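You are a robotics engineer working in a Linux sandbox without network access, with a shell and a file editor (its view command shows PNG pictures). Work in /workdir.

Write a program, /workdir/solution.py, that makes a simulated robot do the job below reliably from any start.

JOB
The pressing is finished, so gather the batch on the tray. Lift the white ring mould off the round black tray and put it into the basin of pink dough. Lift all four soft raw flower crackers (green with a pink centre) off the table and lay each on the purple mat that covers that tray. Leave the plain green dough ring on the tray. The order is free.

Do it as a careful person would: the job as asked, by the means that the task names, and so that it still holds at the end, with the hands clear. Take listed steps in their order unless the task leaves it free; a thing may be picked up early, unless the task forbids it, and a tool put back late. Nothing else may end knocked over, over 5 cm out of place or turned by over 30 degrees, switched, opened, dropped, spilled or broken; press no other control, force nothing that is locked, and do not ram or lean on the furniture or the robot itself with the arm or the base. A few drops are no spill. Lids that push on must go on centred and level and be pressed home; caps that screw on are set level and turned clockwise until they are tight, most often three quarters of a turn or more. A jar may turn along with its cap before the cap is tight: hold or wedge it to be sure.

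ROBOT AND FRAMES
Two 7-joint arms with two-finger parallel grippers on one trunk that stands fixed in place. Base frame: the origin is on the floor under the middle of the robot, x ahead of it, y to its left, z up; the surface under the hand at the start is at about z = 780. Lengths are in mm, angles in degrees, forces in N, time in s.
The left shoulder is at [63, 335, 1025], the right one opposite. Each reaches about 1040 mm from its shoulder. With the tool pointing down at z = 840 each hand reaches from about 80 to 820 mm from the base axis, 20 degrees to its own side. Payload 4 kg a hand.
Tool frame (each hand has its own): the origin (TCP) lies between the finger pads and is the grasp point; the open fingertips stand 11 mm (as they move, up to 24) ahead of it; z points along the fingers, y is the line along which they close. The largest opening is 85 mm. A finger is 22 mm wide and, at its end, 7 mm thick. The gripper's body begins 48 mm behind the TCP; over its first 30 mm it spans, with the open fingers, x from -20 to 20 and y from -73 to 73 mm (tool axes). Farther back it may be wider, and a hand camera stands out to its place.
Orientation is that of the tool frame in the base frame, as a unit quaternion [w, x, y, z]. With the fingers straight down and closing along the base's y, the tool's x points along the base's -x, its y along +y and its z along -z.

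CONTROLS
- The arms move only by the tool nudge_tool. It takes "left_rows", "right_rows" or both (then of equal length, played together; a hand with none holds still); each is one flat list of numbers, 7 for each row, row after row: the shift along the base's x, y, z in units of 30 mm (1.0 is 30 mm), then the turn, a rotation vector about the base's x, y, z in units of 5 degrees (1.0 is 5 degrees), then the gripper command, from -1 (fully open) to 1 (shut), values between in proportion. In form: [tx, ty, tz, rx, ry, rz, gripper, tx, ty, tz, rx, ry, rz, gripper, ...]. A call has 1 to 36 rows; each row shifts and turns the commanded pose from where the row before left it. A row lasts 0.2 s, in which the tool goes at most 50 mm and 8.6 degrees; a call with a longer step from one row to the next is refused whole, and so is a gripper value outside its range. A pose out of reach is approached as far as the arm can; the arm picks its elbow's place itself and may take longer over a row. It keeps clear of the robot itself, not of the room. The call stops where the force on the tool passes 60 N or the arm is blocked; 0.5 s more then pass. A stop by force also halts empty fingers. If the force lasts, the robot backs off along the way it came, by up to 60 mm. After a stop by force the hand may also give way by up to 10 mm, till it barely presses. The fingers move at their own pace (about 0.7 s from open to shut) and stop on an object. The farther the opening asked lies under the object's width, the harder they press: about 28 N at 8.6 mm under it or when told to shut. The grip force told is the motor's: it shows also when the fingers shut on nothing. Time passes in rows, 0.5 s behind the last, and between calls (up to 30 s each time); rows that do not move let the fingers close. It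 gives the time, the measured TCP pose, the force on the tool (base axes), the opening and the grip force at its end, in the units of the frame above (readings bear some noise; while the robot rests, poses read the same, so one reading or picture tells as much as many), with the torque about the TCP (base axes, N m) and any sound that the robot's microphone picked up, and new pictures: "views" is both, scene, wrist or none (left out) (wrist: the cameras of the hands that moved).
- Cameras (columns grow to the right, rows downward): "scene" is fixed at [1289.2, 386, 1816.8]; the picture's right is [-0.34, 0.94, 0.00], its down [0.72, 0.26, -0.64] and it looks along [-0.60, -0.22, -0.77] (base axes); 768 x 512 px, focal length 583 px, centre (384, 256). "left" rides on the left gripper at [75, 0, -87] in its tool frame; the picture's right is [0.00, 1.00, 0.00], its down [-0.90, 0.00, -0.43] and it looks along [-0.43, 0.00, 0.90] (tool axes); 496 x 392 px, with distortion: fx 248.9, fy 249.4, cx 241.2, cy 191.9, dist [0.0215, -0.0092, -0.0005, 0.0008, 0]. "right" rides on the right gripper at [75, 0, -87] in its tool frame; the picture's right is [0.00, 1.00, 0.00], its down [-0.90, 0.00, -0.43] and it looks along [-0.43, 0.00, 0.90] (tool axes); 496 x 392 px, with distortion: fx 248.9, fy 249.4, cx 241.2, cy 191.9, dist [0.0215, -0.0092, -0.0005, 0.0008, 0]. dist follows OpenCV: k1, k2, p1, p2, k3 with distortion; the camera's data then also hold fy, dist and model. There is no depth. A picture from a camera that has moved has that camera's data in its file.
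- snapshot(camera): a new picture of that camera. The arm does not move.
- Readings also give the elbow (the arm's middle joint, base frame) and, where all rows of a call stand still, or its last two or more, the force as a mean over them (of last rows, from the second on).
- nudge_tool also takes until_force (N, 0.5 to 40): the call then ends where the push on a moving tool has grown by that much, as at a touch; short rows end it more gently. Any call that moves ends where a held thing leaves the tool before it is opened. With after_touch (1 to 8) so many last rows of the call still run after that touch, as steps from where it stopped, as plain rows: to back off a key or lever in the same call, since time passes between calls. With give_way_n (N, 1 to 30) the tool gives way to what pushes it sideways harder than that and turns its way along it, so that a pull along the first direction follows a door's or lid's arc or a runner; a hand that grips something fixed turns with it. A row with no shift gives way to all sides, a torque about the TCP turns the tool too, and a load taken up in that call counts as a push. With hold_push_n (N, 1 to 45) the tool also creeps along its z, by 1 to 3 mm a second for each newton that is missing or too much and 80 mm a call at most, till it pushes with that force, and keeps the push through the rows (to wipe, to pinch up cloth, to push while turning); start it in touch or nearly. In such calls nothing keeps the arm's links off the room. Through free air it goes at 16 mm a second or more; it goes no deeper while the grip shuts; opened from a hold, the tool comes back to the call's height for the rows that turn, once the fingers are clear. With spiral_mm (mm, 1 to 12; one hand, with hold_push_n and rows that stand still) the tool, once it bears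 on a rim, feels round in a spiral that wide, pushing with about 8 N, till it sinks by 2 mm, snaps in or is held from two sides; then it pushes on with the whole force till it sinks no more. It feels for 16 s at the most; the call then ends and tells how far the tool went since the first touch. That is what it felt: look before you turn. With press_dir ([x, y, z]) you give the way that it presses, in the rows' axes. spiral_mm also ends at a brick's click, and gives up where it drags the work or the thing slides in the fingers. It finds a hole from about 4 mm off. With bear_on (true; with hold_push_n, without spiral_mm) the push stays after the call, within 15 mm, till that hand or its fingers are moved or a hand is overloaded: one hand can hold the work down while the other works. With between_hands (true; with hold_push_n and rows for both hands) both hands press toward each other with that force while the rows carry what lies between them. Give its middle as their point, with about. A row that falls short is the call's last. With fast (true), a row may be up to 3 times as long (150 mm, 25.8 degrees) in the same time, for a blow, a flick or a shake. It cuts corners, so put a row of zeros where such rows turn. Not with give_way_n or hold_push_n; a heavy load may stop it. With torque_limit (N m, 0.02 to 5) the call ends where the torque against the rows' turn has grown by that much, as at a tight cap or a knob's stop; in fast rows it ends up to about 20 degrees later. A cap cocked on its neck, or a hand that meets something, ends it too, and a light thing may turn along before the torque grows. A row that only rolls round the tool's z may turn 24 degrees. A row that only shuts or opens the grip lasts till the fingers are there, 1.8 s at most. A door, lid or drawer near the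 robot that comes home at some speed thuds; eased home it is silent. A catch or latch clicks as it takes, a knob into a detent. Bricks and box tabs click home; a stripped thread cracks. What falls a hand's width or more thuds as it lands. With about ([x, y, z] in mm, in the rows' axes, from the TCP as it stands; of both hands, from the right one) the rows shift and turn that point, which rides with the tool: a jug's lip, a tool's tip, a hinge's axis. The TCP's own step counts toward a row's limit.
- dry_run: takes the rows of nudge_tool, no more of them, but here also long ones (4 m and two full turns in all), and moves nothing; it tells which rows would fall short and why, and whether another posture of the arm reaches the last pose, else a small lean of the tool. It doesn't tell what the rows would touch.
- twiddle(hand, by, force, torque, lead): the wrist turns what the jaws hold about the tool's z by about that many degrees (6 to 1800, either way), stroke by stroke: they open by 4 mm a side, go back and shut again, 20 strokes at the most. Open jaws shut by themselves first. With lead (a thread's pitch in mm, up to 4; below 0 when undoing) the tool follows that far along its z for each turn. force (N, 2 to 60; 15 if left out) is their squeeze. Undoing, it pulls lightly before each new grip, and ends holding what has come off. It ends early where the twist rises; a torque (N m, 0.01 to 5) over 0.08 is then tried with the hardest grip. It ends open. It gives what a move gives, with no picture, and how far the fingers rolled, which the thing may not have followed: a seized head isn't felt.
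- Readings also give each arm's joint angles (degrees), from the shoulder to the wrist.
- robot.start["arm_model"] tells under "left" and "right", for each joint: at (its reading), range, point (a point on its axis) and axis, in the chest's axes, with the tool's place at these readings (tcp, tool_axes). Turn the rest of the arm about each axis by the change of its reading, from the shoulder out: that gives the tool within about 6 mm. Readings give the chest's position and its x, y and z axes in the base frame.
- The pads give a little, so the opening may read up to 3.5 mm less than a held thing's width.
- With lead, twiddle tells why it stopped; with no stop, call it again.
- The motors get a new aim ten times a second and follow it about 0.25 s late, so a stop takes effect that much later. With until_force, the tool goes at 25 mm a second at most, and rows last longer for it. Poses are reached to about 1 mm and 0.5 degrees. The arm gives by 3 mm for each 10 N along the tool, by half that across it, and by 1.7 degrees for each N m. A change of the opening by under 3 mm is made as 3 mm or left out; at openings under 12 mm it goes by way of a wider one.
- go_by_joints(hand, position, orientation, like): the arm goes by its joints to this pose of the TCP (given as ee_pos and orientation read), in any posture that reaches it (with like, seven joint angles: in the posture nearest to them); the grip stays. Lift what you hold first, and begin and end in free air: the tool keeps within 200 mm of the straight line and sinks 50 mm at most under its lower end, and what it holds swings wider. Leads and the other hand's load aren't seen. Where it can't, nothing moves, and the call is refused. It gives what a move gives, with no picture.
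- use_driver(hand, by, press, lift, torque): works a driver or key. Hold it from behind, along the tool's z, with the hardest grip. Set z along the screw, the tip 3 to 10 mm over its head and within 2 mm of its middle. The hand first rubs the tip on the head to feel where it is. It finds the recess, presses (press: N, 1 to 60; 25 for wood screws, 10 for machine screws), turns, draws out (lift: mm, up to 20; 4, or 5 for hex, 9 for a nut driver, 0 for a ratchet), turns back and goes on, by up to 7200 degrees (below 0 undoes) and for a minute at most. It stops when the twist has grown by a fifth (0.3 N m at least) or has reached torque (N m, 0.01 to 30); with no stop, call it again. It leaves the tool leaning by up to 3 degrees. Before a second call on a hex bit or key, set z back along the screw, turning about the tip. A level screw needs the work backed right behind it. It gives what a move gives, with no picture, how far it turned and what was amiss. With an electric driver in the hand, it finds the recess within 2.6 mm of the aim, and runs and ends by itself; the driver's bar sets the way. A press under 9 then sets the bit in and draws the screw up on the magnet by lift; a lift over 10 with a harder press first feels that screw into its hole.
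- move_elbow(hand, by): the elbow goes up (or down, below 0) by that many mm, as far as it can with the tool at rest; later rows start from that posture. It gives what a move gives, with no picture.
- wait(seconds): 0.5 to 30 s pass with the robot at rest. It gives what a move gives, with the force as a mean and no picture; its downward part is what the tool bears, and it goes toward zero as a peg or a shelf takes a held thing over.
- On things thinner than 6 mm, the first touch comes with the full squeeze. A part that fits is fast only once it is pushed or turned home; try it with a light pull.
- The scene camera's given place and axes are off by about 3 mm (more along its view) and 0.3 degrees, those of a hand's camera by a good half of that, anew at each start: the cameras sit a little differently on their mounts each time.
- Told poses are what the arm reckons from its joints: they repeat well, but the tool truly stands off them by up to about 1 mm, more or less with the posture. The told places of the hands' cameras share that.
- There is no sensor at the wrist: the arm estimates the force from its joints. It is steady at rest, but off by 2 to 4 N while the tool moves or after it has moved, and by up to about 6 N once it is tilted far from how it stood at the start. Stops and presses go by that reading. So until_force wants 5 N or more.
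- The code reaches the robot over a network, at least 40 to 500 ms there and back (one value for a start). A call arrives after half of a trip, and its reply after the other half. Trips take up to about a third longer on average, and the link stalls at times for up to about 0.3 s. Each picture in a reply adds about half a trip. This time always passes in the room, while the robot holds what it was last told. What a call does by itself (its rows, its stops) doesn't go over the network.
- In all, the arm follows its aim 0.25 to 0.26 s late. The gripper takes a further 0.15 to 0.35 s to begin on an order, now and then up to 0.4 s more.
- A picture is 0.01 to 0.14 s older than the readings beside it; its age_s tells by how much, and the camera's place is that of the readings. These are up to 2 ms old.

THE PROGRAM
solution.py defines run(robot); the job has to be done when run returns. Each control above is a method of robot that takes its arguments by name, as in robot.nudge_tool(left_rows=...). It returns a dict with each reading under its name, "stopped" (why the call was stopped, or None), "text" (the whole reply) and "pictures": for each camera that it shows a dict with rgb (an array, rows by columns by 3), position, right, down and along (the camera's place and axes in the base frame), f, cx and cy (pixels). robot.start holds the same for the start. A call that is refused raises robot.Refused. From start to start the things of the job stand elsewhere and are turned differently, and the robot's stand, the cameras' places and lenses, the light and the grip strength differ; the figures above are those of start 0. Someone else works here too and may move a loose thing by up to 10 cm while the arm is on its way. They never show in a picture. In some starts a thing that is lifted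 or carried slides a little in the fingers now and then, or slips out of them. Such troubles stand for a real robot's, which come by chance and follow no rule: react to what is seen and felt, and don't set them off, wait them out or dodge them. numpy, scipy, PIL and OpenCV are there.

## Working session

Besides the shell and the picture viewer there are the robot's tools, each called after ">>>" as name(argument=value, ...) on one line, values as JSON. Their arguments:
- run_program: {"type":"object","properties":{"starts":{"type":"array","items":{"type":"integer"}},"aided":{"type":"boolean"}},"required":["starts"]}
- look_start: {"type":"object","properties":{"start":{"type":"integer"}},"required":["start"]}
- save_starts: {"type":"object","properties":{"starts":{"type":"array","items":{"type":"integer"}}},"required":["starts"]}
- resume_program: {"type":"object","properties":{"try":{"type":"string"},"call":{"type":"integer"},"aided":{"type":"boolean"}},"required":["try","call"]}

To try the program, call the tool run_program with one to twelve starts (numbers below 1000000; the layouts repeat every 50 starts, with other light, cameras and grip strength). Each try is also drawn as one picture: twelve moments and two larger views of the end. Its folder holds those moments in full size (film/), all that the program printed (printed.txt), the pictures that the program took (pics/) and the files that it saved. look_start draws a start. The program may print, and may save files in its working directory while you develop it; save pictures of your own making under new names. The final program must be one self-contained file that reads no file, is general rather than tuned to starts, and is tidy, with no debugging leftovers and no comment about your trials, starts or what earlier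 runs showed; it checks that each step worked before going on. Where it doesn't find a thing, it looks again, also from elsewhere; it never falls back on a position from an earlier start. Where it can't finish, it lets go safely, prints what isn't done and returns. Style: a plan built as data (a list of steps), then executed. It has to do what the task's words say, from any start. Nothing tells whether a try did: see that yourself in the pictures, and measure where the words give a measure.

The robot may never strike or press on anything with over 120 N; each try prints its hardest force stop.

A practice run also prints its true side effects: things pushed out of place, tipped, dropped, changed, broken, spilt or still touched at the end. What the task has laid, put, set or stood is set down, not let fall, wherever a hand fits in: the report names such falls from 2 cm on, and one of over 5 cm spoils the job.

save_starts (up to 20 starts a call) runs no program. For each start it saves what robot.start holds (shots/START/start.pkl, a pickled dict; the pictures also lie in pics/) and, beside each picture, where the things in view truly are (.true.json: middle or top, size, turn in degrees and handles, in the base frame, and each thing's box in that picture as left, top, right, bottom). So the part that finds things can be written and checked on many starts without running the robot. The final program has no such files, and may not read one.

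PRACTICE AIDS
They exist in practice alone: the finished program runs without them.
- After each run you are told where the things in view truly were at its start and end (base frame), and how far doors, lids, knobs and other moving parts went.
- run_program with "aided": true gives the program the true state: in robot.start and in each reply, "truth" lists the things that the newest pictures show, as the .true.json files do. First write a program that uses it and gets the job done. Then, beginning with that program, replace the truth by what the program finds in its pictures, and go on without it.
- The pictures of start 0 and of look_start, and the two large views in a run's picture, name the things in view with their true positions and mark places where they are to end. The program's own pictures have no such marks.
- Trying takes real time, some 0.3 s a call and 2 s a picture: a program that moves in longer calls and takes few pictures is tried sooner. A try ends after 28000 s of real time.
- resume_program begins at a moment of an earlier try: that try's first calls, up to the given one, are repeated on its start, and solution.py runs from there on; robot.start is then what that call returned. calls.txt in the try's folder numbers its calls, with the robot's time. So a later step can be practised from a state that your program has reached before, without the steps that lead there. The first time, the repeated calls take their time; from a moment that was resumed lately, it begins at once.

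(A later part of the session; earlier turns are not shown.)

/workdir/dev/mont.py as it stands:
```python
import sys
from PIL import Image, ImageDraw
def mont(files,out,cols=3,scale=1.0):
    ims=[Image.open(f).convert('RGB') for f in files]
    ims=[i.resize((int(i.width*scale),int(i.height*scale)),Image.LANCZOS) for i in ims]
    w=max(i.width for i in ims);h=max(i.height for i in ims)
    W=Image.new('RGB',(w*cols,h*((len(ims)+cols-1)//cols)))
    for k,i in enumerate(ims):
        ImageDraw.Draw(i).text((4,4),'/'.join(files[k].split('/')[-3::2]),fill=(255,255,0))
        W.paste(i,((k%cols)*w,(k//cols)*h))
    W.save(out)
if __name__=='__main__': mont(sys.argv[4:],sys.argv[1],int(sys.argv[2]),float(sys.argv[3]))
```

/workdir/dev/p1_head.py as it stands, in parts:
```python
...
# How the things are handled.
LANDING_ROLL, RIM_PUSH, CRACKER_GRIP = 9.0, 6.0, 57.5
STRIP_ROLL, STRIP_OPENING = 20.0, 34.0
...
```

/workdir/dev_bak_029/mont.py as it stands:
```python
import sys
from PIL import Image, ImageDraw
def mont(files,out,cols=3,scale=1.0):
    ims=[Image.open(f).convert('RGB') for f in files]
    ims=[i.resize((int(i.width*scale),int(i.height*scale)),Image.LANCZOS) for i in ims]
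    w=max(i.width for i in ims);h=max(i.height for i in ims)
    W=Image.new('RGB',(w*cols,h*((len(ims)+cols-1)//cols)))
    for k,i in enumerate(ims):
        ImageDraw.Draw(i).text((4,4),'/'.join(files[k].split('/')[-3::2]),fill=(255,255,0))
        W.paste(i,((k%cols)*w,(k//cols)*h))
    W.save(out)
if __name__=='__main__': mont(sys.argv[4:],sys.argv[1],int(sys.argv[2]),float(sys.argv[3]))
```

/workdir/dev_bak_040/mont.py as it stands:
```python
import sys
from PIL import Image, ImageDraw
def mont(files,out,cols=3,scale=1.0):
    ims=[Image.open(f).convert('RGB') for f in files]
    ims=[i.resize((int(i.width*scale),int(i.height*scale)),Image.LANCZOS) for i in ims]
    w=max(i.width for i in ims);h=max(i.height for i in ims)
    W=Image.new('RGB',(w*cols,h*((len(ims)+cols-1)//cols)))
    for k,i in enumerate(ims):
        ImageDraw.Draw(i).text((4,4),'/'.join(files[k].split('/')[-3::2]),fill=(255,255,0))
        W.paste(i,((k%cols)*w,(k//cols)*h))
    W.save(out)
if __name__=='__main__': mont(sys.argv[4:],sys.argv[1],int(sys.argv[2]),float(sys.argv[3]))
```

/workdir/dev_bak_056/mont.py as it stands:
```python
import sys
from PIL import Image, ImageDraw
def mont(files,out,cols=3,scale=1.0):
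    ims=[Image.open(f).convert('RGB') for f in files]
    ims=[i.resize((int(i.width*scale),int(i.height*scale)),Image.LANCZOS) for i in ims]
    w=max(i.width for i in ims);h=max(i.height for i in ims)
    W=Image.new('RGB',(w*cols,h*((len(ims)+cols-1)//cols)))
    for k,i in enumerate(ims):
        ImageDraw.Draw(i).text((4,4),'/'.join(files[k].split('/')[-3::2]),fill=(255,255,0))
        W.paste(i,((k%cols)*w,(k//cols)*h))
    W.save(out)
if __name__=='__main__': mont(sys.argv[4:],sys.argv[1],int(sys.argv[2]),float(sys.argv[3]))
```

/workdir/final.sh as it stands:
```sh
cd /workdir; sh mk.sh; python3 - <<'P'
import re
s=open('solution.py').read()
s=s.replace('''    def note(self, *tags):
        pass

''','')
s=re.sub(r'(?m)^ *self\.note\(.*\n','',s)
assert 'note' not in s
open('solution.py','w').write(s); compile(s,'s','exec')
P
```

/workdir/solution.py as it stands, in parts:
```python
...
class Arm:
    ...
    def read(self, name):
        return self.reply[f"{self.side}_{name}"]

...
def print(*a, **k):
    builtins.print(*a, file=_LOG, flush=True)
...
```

```bash
cd /workdir; ls runs | tail -12; ls runs/*056*209* ; cat runs/*056*209*/log.txt | cut -c1-200 | head -150; cat runs/*056*209*/printed.txt
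```

```text
053_start209
054_start209
055_start209
056_start102
056_start103
056_start158
056_start168
056_start209
056_start211
056_start214
056_start267
056_start55
calls.txt
film
film.png
log.txt
pairs.pkl
pics
printed.txt
solution.py
  basin    t 20  [786. 452.] spot [62. 42.] in False | mould [399.0, -71.0, 842.0]
  tray     t 25  [446.   8.] laid 0 on [[2.0, 126.0]] | err [-3.  0.]
  mould?   t 25 ([402.5 -68.5] 0.99 836.00) ([368. -94.] 0.44 780.00) | mould [399.0, -71.0, 842.0]
  mould    t 28 [402.5 -70.5] 1.00 | mould [399.0, -71.0, 842.0]
  mould    t 31 [401.5 -71.5] 0.66 | mould [399.0, -71.0, 842.0]
  width    t 40 4.30 | mould [400.0, -73.0, 844.0]
  width    t 42 4.30 | mould [400.0, -73.0, 879.0]
  area     t 42 0.55 mats [833.0, 834.0, 881.0] | mould [400.0, -73.0, 879.0]
  width    t 53 5.00 | mould [400.0, -73.0, 845.0]
  width    t 55 5.00 | mould [400.0, -73.0, 878.0]
  area     t 55 0.04 mats [833.0, 834.0, 835.0] | mould [400.0, -73.0, 878.0]
  width    t 60 4.30 | mould [785.0, 451.0, 997.0]
  over     t 60 20.00 [774. 448.] [774. 444.] | mould [785.0, 451.0, 997.0]
  width    t 63 4.30 | mould [847.0, 493.0, 854.0]
  touch    t 68 799.07 [1.0, 0.2, 1.3] 5.00 | mould [847.0, 493.0, 799.0]
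  basin    t 76  [786. 452.] spot [62. 42.] in True | mould [848.0, 493.0, 793.0]
  PUSH 51.0
  felt     t 94 1 780.12 True 0.40 88.64 260.00 [  32. -317.]
  level    t 97  ; w 85.1 gf 0.6 Fz 3.3 tipz 779.8 | z 785 top 793 rel 5.2 d -5 10 r 316
  jaws     t 100 1.00 0.95 0.96 ; w 50.5 gf 0.1 Fz 0.9 tipz 779.7 | z 791 top 804 rel 11.3 d -5 3 r 315
  jaws     t 103 1.00 0.93 0.98 ; w 50.5 gf 0.2 Fz -1.2 tipz 860.7 | z 872 top 884 rel 11.3 d -4 4 r 315
  jaws     t 106 1.00 0.96 0.99 ; w 50.5 gf 0.8 Fz 0.0 tipz 860.3 | z 871 top 884 rel 10.7 d -5 3 r 88
  down     t 109  ; w 50.5 gf 0.6 Fz 1.0 tipz 845.9 | z 857 top 870 rel 11.1 d -5 4 r 88
  open     t 111  ; w 85.1 gf 0.1 Fz 1.1 tipz 837.6 | z 842 top 851 rel 4.4 d -2 -5 r 96
  raised   t 113 24 1026.00 1.00 0.00 ; w 85.1 gf 0.1 Fz -0.9 tipz 859.7 | z 850 top 864 rel -9.7 d -2 -6 r 95
  strip    t 113 -1 0 ; w 85.1 gf 0.1 Fz -0.9 tipz 859.7 | z 850 top 864 rel -9.7 d -2 -6 r 95
  pressed  t 119  ; w 34.3 gf 0.1 Fz 4.5 tipz 845.3 | z 840 top 847 rel -5.3 d -3 21 r 95
  drawn    t 123  ; w 85.5 gf 0.5 Fz 5.2 tipz 854.2 | z 840 top 847 rel -14.2 d -2 46 r 93
  raised   t 125 24 0.00 0.00 0.00 ; w 85.1 gf 0.0 Fz -0.7 tipz 858.8 | z 841 top 848 rel -17.8 d -3 46 r 93
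  raised   t 127 48 0.00 0.00 0.40 ; w 85.1 gf 0.0 Fz -0.7 tipz 883.2 | z 841 top 848 rel -42.2 d -2 47 r 93
  tray     t 131  [446.   8.] laid 1 on [[-2.0, 120.0], [-90.0, 38.0]] | err [-3.  0.]
  PUSH 54.5
  felt     t 144 1 780.11 True 2.40 90.83 170.00 [ -98. -338.]
  level    t 147  ; w 85.1 gf 0.4 Fz 4.3 tipz 779.7 | z 784 top 793 rel 4.3 d -5 7 r 355
  jaws     t 150 0.86 0.89 1.00 ; w 54.5 gf 2.2 Fz 1.7 tipz 779.6 | z 791 top 805 rel 11.4 d -4 2 r 350
  jaws     t 153 0.62 0.93 1.00 ; w 53.5 gf 0.3 Fz -2.1 tipz 860.5 | z 873 top 887 rel 12.5 d -3 3 r 350
  jaws     t 157 0.61 0.95 1.00 ; w 53.5 gf 0.4 Fz -0.4 tipz 861.2 | z 873 top 888 rel 11.8 d -4 2 r 92
  down     t 159  ; w 53.5 gf 0.5 Fz 1.2 tipz 846.4 | z 859 top 873 rel 12.6 d -3 2 r 91
  open     t 161  ; w 85.1 gf 0.1 Fz 1.2 tipz 838.2 | z 842 top 852 rel 3.8 d -3 10 r 86
  raised   t 164 24 1444.00 0.00 1.00 ; w 85.1 gf 0.0 Fz -1.8 tipz 860.4 | z 852 top 864 rel -8.4 d -3 12 r 86
  strip    t 164 1 0 ; w 85.1 gf 0.0 Fz -1.8 tipz 860.4 | z 852 top 864 rel -8.4 d -3 12 r 86
  pressed  t 170  ; w 34.3 gf 0.9 Fz 3.6 tipz 845.8 | z 842 top 850 rel -3.8 d -1 -15 r 85
  drawn    t 174  ; w 85.5 gf 0.7 Fz 2.5 tipz 854.1 | z 840 top 847 rel -14.1 d -2 -39 r 85
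  raised   t 176 24 0.00 0.01 0.00 ; w 85.1 gf 0.0 Fz 0.0 tipz 860.8 | z 840 top 848 rel -20.8 d -1 -40 r 85
  raised   t 178 48 0.00 0.57 0.00 ; w 85.1 gf 0.0 Fz -1.2 tipz 884.4 | z 840 top 848 rel -44.4 d -1 -41 r 85
  tray     t 181  [446.   8.] laid 2 on [[76.0, 32.0], [0.0, 120.0], [-90.0, 38.0]] | err [-3.  0.]
  PUSH 57.5
  felt     t 196 1 779.71 True 2.50 87.03 260.00 [  55. -456.]
  level    t 199  ; w 85.1 gf 0.9 Fz 3.4 tipz 779.5 | z 785 top 793 rel 5.5 d 1 4 r 460
  jaws     t 201 1.00 0.99 0.86 ; w 58.1 gf 2.6 Fz 1.8 tipz 779.5 | z 787 top 799 rel 7.5 d 1 2 r 460
  jaws     t 204 0.99 0.99 0.82 ; w 57.1 gf 0.3 Fz -1.0 tipz 860.4 | z 867 top 879 rel 6.6 d 1 2 r 459
  jaws     t 207 0.99 0.99 0.81 ; w 57.1 gf 0.7 Fz -0.3 tipz 860.3 | z 867 top 879 rel 6.7 d -0 2 r 88
  down     t 209  ; w 57.1 gf 0.8 Fz 1.5 tipz 845.9 | z 852 top 865 rel 6.1 d 0 2 r 89
  open     t 212  ; w 84.8 gf 0.2 Fz 1.6 tipz 838.2 | z 841 top 850 rel 2.8 d -0 11 r 85
  raised   t 214 24 938.00 0.00 1.00 ; w 84.8 gf 0.0 Fz -1.6 tipz 859.6 | z 850 top 864 rel -9.6 d -0 11 r 85
  strip    t 214 1 0 ; w 84.8 gf 0.0 Fz -1.6 tipz 859.6 | z 850 top 864 rel -9.6 d -0 11 r 85
  pressed  t 220  ; w 34.6 gf 0.3 Fz 4.9 tipz 845.7 | z 840 top 847 rel -5.7 d -1 -15 r 84
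  drawn    t 224  ; w 86.1 gf 1.4 Fz 4.1 tipz 853.4 | z 840 top 847 rel -13.4 d -0 -39 r 84
  raised   t 226 24 0.00 0.00 0.00 ; w 85.1 gf 0.1 Fz -0.4 tipz 859.5 | z 840 top 848 rel -19.5 d -1 -40 r 85
  raised   t 228 48 0.00 0.26 0.00 ; w 85.1 gf 0.0 Fz -2.0 tipz 883.5 | z 840 top 848 rel -43.5 d -1 -40 r 85
  tray     t 232  [446.   8.] laid 3 on [[74.0, 34.0], [-2.0, 122.0], [-90.0, 38.0], [-50.0, -74.0]] | err [-3.  0.]
  PUSH 51.0
  felt     t 247 1 779.61 True 1.20 87.83 130.00 [ -76. -457.]
  level    t 250  ; w 85.5 gf 0.4 Fz 4.5 tipz 779.6 | z 784 top 793 rel 4.4 d 5 10 r 465
  jaws     t 253 1.00 0.84 0.54 ; w 50.8 gf 2.7 Fz 3.0 tipz 779.7 | z 790 top 807 rel 10.3 d 6 4 r 459
  jaws     t 255 0.98 0.86 0.55 ; w 50.2 gf 1.0 Fz -1.8 tipz 860.5 | z 872 top 889 rel 11.5 d 6 4 r 459
  jaws     t 260 0.98 0.89 0.50 ; w 50.2 gf 0.5 Fz 0.2 tipz 860.4 | z 872 top 889 rel 11.6 d 6 3 r 83
  down     t 262  ; w 50.2 gf 0.8 Fz 0.7 tipz 846.8 | z 858 top 875 rel 11.2 d 6 4 r 83
  open     t 265  ; w 84.8 gf 0.0 Fz 1.7 tipz 837.2 | z 849 top 865 rel 11.8 d 7 18 r 84
  raised   t 267 24 2957.00 0.00 0.05 ; w 84.8 gf 0.0 Fz -1.2 tipz 859.5 | z 871 top 887 rel 11.5 d 7 17 r 84
  strip    t 267 1 0 ; w 84.8 gf 0.0 Fz -1.2 tipz 859.5 | z 871 top 887 rel 11.5 d 7 17 r 84
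  pressed  t 273  ; w 34.3 gf 0.0 Fz 1.2 tipz 843.3 | z 844 top 857 rel 0.7 d -35 -9 r 126
  drawn    t 277  ; w 85.1 gf 0.0 Fz 0.5 tipz 852.1 | z 842 top 853 rel -10.1 d -35 -31 r 125
  raised   t 279 24 0.00 0.00 0.41 ; w 85.1 gf 0.0 Fz -1.4 tipz 859.1 | z 842 top 854 rel -17.1 d -35 -31 r 125
  raised   t 281 48 0.00 0.00 0.56 ; w 85.1 gf 0.0 Fz -0.9 tipz 883.3 | z 842 top 854 rel -41.3 d -36 -31 r 125
  tray     t 285  [446.   8.] laid 3 on [[76.0, 32.0], [0.0, 120.0], [-90.0, 38.0], [60.0, -122.0], [-50.0, -74.0]] | err [-3.  0.]
  PUSH 54.5
  felt     t 305 1 835.72 True 0.80 89.14 110.00 [  63. -119.]
  level    t 308  ; w 85.1 gf 0.1 Fz 0.8 tipz 835.9 | z 842 top 854 rel 6.1 d 10 -5 r 125
  jaws     t 311 0.83 0.70 0.98 ; w 54.1 gf 1.1 Fz -1.4 tipz 835.9 | z 850 top 866 rel 14.1 d 11 -2 r 124
  jaws     t 313 0.79 0.70 0.99 ; w 53.5 gf 0.0 Fz -1.8 tipz 860.9 | z 874 top 892 rel 13.1 d 11 -2 r 124
  jaws     t 315 0.72 0.66 1.00 ; w 53.5 gf 0.3 Fz -0.5 tipz 860.6 | z 874 top 891 rel 13.4 d 11 -2 r 77
  down     t 317  ; w 53.5 gf 0.5 Fz 1.1 tipz 846.7 | z 860 top 877 rel 13.3 d 10 -2 r 77
  open     t 319  ; w 85.1 gf 0.1 Fz 2.4 tipz 838.0 | z 843 top 856 rel 5.0 d 8 -9 r 80
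  raised   t 321 24 598.00 1.00 0.05 ; w 85.1 gf 0.1 Fz -1.8 tipz 860.1 | z 852 top 864 rel -8.1 d 9 -9 r 79
  strip    t 321 -1 0 ; w 85.1 gf 0.1 Fz -1.8 tipz 860.1 | z 852 top 864 rel -8.1 d 9 -9 r 79
  pressed  t 327  ; w 34.3 gf 0.5 Fz 3.7 tipz 845.7 | z 841 top 850 rel -4.7 d 8 17 r 80
  drawn    t 331  ; w 86.1 gf 0.8 Fz 5.0 tipz 853.7 | z 840 top 846 rel -13.7 d 8 40 r 80
  raised   t 333 24 1678.00 0.41 0.00 ; w 85.1 gf 0.0 Fz -0.9 tipz 859.8 | z 849 top 860 rel -10.8 d 10 46 r 78
  strip    t 333 1 0 ; w 85.1 gf 0.0 Fz -0.9 tipz 859.8 | z 849 top 860 rel -10.8 d 10 46 r 78
  pressed  t 339  ; w 34.0 gf 0.7 Fz 4.6 tipz 845.5 | z 840 top 847 rel -5.5 d 10 20 r 78
  drawn    t 343  ; w 85.1 gf 0.0 Fz 0.5 tipz 851.8 | z 841 top 850 rel -10.8 d 9 13 r 80
  raised   t 346 24 0.00 0.00 0.41 ; w 85.1 gf 0.0 Fz -0.4 tipz 859.3 | z 841 top 850 rel -18.3 d 9 12 r 80
  raised   t 348 48 0.00 0.49 0.61 ; w 85.1 gf 0.2 Fz -2.5 tipz 883.8 | z 841 top 850 rel -42.8 d 9 12 r 80
  tray     t 351  [446.   8.] laid 4 on [[76.0, 34.0], [-2.0, 120.0], [-90.0, 36.0], [42.0, -82.0], [-46.0, -76.0]] | err [-3.  0.]
```

```bash
cd /workdir; python3 dev/t_sag.py 056; cat dev/p9_dev.py; cat dev/p8_bench.py dev/p8_cfg.py
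```

```text
056/102  51 y260 [9,10,9] o14 - t12 | 54.5 y260 [8,6,6] o14 + t12 | 57.5 y260 [8,7,7] o14  t14 | 51 y130 [9,8,8] o17 - t13
056/103  57.5 y130 [6,4,-2] o12 + t11 | 51 y110 [13,13,13] o20 + t12 | 54.5 y260 [10,8,8] o18 + t12 | 57.5 y130 [6,4,4] o13 + t12
056/158  57.5 y260 [6,4,0] o12 - t11 | 51 y260 [8,8,8] o17  t17 | 54.5 y130 [7,7,7] o16  t15 | 57.5 y260 [7,6,5] o13 + t11
056/168  57.5 y260 [6,4,1] o12  t12 | 51 y260 [9,9,8] o20 - t13 | 54.5 y130 [7,6,7] o16 + t12 | 57.5 y110 [10,10,10] o16  t15
056/209  51 y260 [11,11,11] o15 - t12 | 54.5 y170 [11,12,12] o16 + t12 | 57.5 y260 [8,7,7] o14 + t12 | 51 y130 [10,12,12] o29 + t18 | 54.5 y110 [14,13,13] o20 -+ t14
056/211  51 y260 [9,9,9] o14 - t12 | 54.5 y260 [8,7,7] o15 + t13 | 57.5 y130 [6,5,6] o14 - t12 | 51 y260 [10,9,9] o15 + t12
056/214  54.5 y130 [8,9,10] o15 - t12 | 57.5 y260 [9,8,8] o15 + t13 | 51 y120 [11,11,11] o18 - t13 | 54.5 y110 [12,12,12] o17  t15
056/267  51 y260 [11,11,11] o16 - t12 | 54.5 y260 [7,7,7] o16  t15 | 57.5 y110 [9,9,10] o16  t14 | 51 y130 [8,8,8] o19  t17
056/55   54.5 y130 [7,7,7] o13 + t12 | 57.5 y110 [9,9,9] o15  t14 | 51 y260 [9,8,9] o19 - t13 | 54.5 y130 [6,5,4] o14 + t13


import builtins, random
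_LOG = open("log.txt", "w")
np.set_printoptions(precision=1, suppress=True)
def print(*a, **k):
    builtins.print(*a, file=_LOG, flush=True)
def _fmt(x):
    if isinstance(x, tuple): return "(" + " ".join(map(_fmt, x)) + ")"
    return "%.2f" % x if isinstance(x, float) else str(x)
def _note(self, tag, *more):
    arm = max((self.left, self.right), key=lambda a: a.reply["time_s"])
    truth = arm.reply.get("truth", [])
    if tag in ("pressed", "drawn") and "truth" in self.robot.start: truth = self.robot.snapshot(camera="right").get("truth", [])
    m = arm.measured()
    s = "  %-8s t %.0f " % (tag, arm.reply["time_s"]) + " ".join(map(_fmt, more))
    def tr(name): return [t for t in truth if t["name"] == name]
    if tag == "tray":
        s += " %s laid %d on %s" % (self.tray, len(self.laid), np.round(np.array(self.on_tray) - self.tray).tolist())
        if tr("round footed tray"): s += " | err %s" % (self.tray - tr("round footed tray")[0]["centre"][:2])
    elif tag == "basin":
        s += " %s spot %s in %s" % (self.basin, self.spot - self.basin, self.mould_in_basin)
        if tr("ring mould"): s += " | mould %s" % tr("ring mould")[0]["centre"]
    elif tag in ("mould", "mould?", "touch", "width", "over", "area"):
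        if tag == "area": s += " mats %s" % sorted(x["top_z"] for x in tr("net mat") if x["centre"][2] > 800)
        if tr("ring mould"): s += " | mould %s" % tr("ring mould")[0]["centre"]
    elif tag != "felt":
        s += " ; w %.1f gf %.1f Fz %.1f tipz %.1f" % (arm.read("width"), arm.read("gripper_force"), arm.read("wrist_force")[2], m.z)
        T = tr("raw flower cracker")
        if T:
            t = min(T, key=lambda t: norm(np.array(t["centre"]) - np.array(m[:3]))); d = np.array(t["centre"][:2]) - m.xy
            s += " | z %.0f top %.0f rel %.1f d %.0f %.0f" % (t["centre"][2], t["top_z"], t["centre"][2] - m.z, d @ heading(m.yaw), d @ heading(m.yaw + 90)) + " r %.0f" % norm(np.array(t["centre"][:2]) - self.tray)
    print(s)
Job.note = _note


import pickle
_take = Job.take_cracker
def _take2(self, *a):
    global CRACKER_GRIP
    k = getattr(self, "_k", int(abs(self.robot.start["left_ee_pos"][0]) * 10)); self._k = k + 1
    CRACKER_GRIP = GRIPS[k % len(GRIPS)]
    print("  PUSH", CRACKER_GRIP)
    return _take(self, *a)
Job.take_cracker = _take2
_shift = dough_shift
_PAIRS = []
def dough_shift(before, after, near, z):
    _PAIRS.append(dict(before=before, after=after, near=near, z=z))
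    pickle.dump(_PAIRS[::2], open("pairs.pkl", "wb"))
    return _shift(before, after, near, z)
GRIPS = [51.0, 54.5, 57.5]
```

```bash
cd /workdir; sed -i 's/LANDING_ROLL, RIM_PUSH, CRACKER_GRIP = 9.0, 6.0, 57.5/LANDING_ROLL, RIM_PUSH, CRACKER_GRIP = 9.0, 6.0, 56.0/' dev/p1_head.py; ls runs/056_start209/film runs/056_start209/pics | tail -40; cat dev/last.sh; cat dev/rep2.sh
```

```text
158_right.json
158_right.png
161_right.json
161_right.png
163_right.json
163_right.png
165_right.json
165_right.png
167_right.json
167_right.png
172_right.json
172_right.png
173_right.json
173_right.png
174_right.json
174_right.png
176_right.json
176_right.png
177_right.json
177_right.png
180_right.json
180_right.png
181_right.json
181_right.png
182_right.json
182_right.png
183_right.json
183_right.png
185_right.json
185_right.png
186_right.json
186_right.png
187_right.json
187_right.png
188_right.json
188_right.png
190_right.json
190_right.png
192_right.json
192_right.png
# usage: last.sh run n_from n_to out cols scale : montage of right pictures by index from the list
python3 dev/mont.py $4 $5 $6 $(ls runs/$1/pics/*_right.png | sed -n "$2,$3p")
for d in runs/$1_*; do echo "== $d"; grep -v "^  jaws\|^  down\|^  open\|^  pressed\|^  drawn\|^  level\|^  strip\|^  raised\|^  tray \|^  felt\|emulated slip\|^  mould\|^  width\|^  area\|^  over\|^  touch\|^  basin" $d/log.txt | cut -c1-170 | sed 's/\.0//g; s/Setback before//; s/lies on the mat//; s/; w.*|//; s/EMULATED drop at \[[^]]*\]/DROP/; s/, 78[45]\]/]/g' | uniq -c | cut -c6-; done
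```

View /workdir/runs/056_start209/film.png

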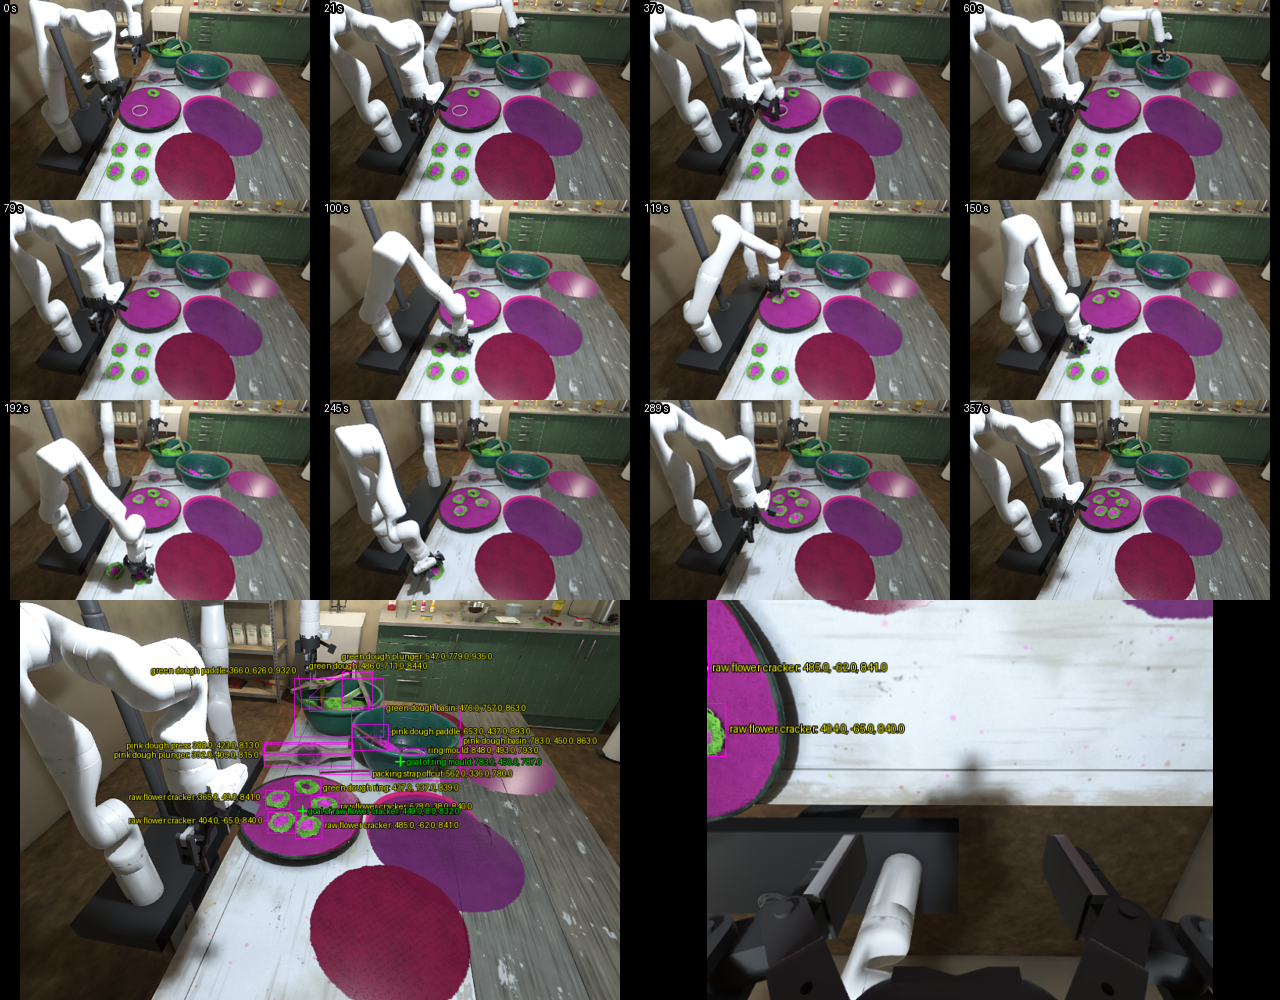

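```bash
cd /workdir; sh final.sh; wc -l solution.py; python3 -m pyflakes solution.py 2>&1 | head; python3 - <<'P'
import re,ast
s=open('solution.py').read()
t=ast.parse(s)
names=set()
for n in ast.walk(t):
    if isinstance(n,(ast.FunctionDef,ast.ClassDef)): names.add(n.name)
for n in t.body:
    if isinstance(n,ast.Assign):
        for x in ast.walk(n.targets[0]):
            if isinstance(x,ast.Name): names.add(x.id)
for n in sorted(names):
    if len(re.findall(r'\b'+n+r'\b',s))<2: print('unused',n)
print(max(map(len,s.splitlines())))
P
python3 dev/mont.py v/last.png 3 1 $(for d in runs/056_*; do ls $d/pics/*_right.png | tail -2 | head -1; done)
```

```text
938 solution.py
python3.13: No module named pyflakes
unused run
131
```

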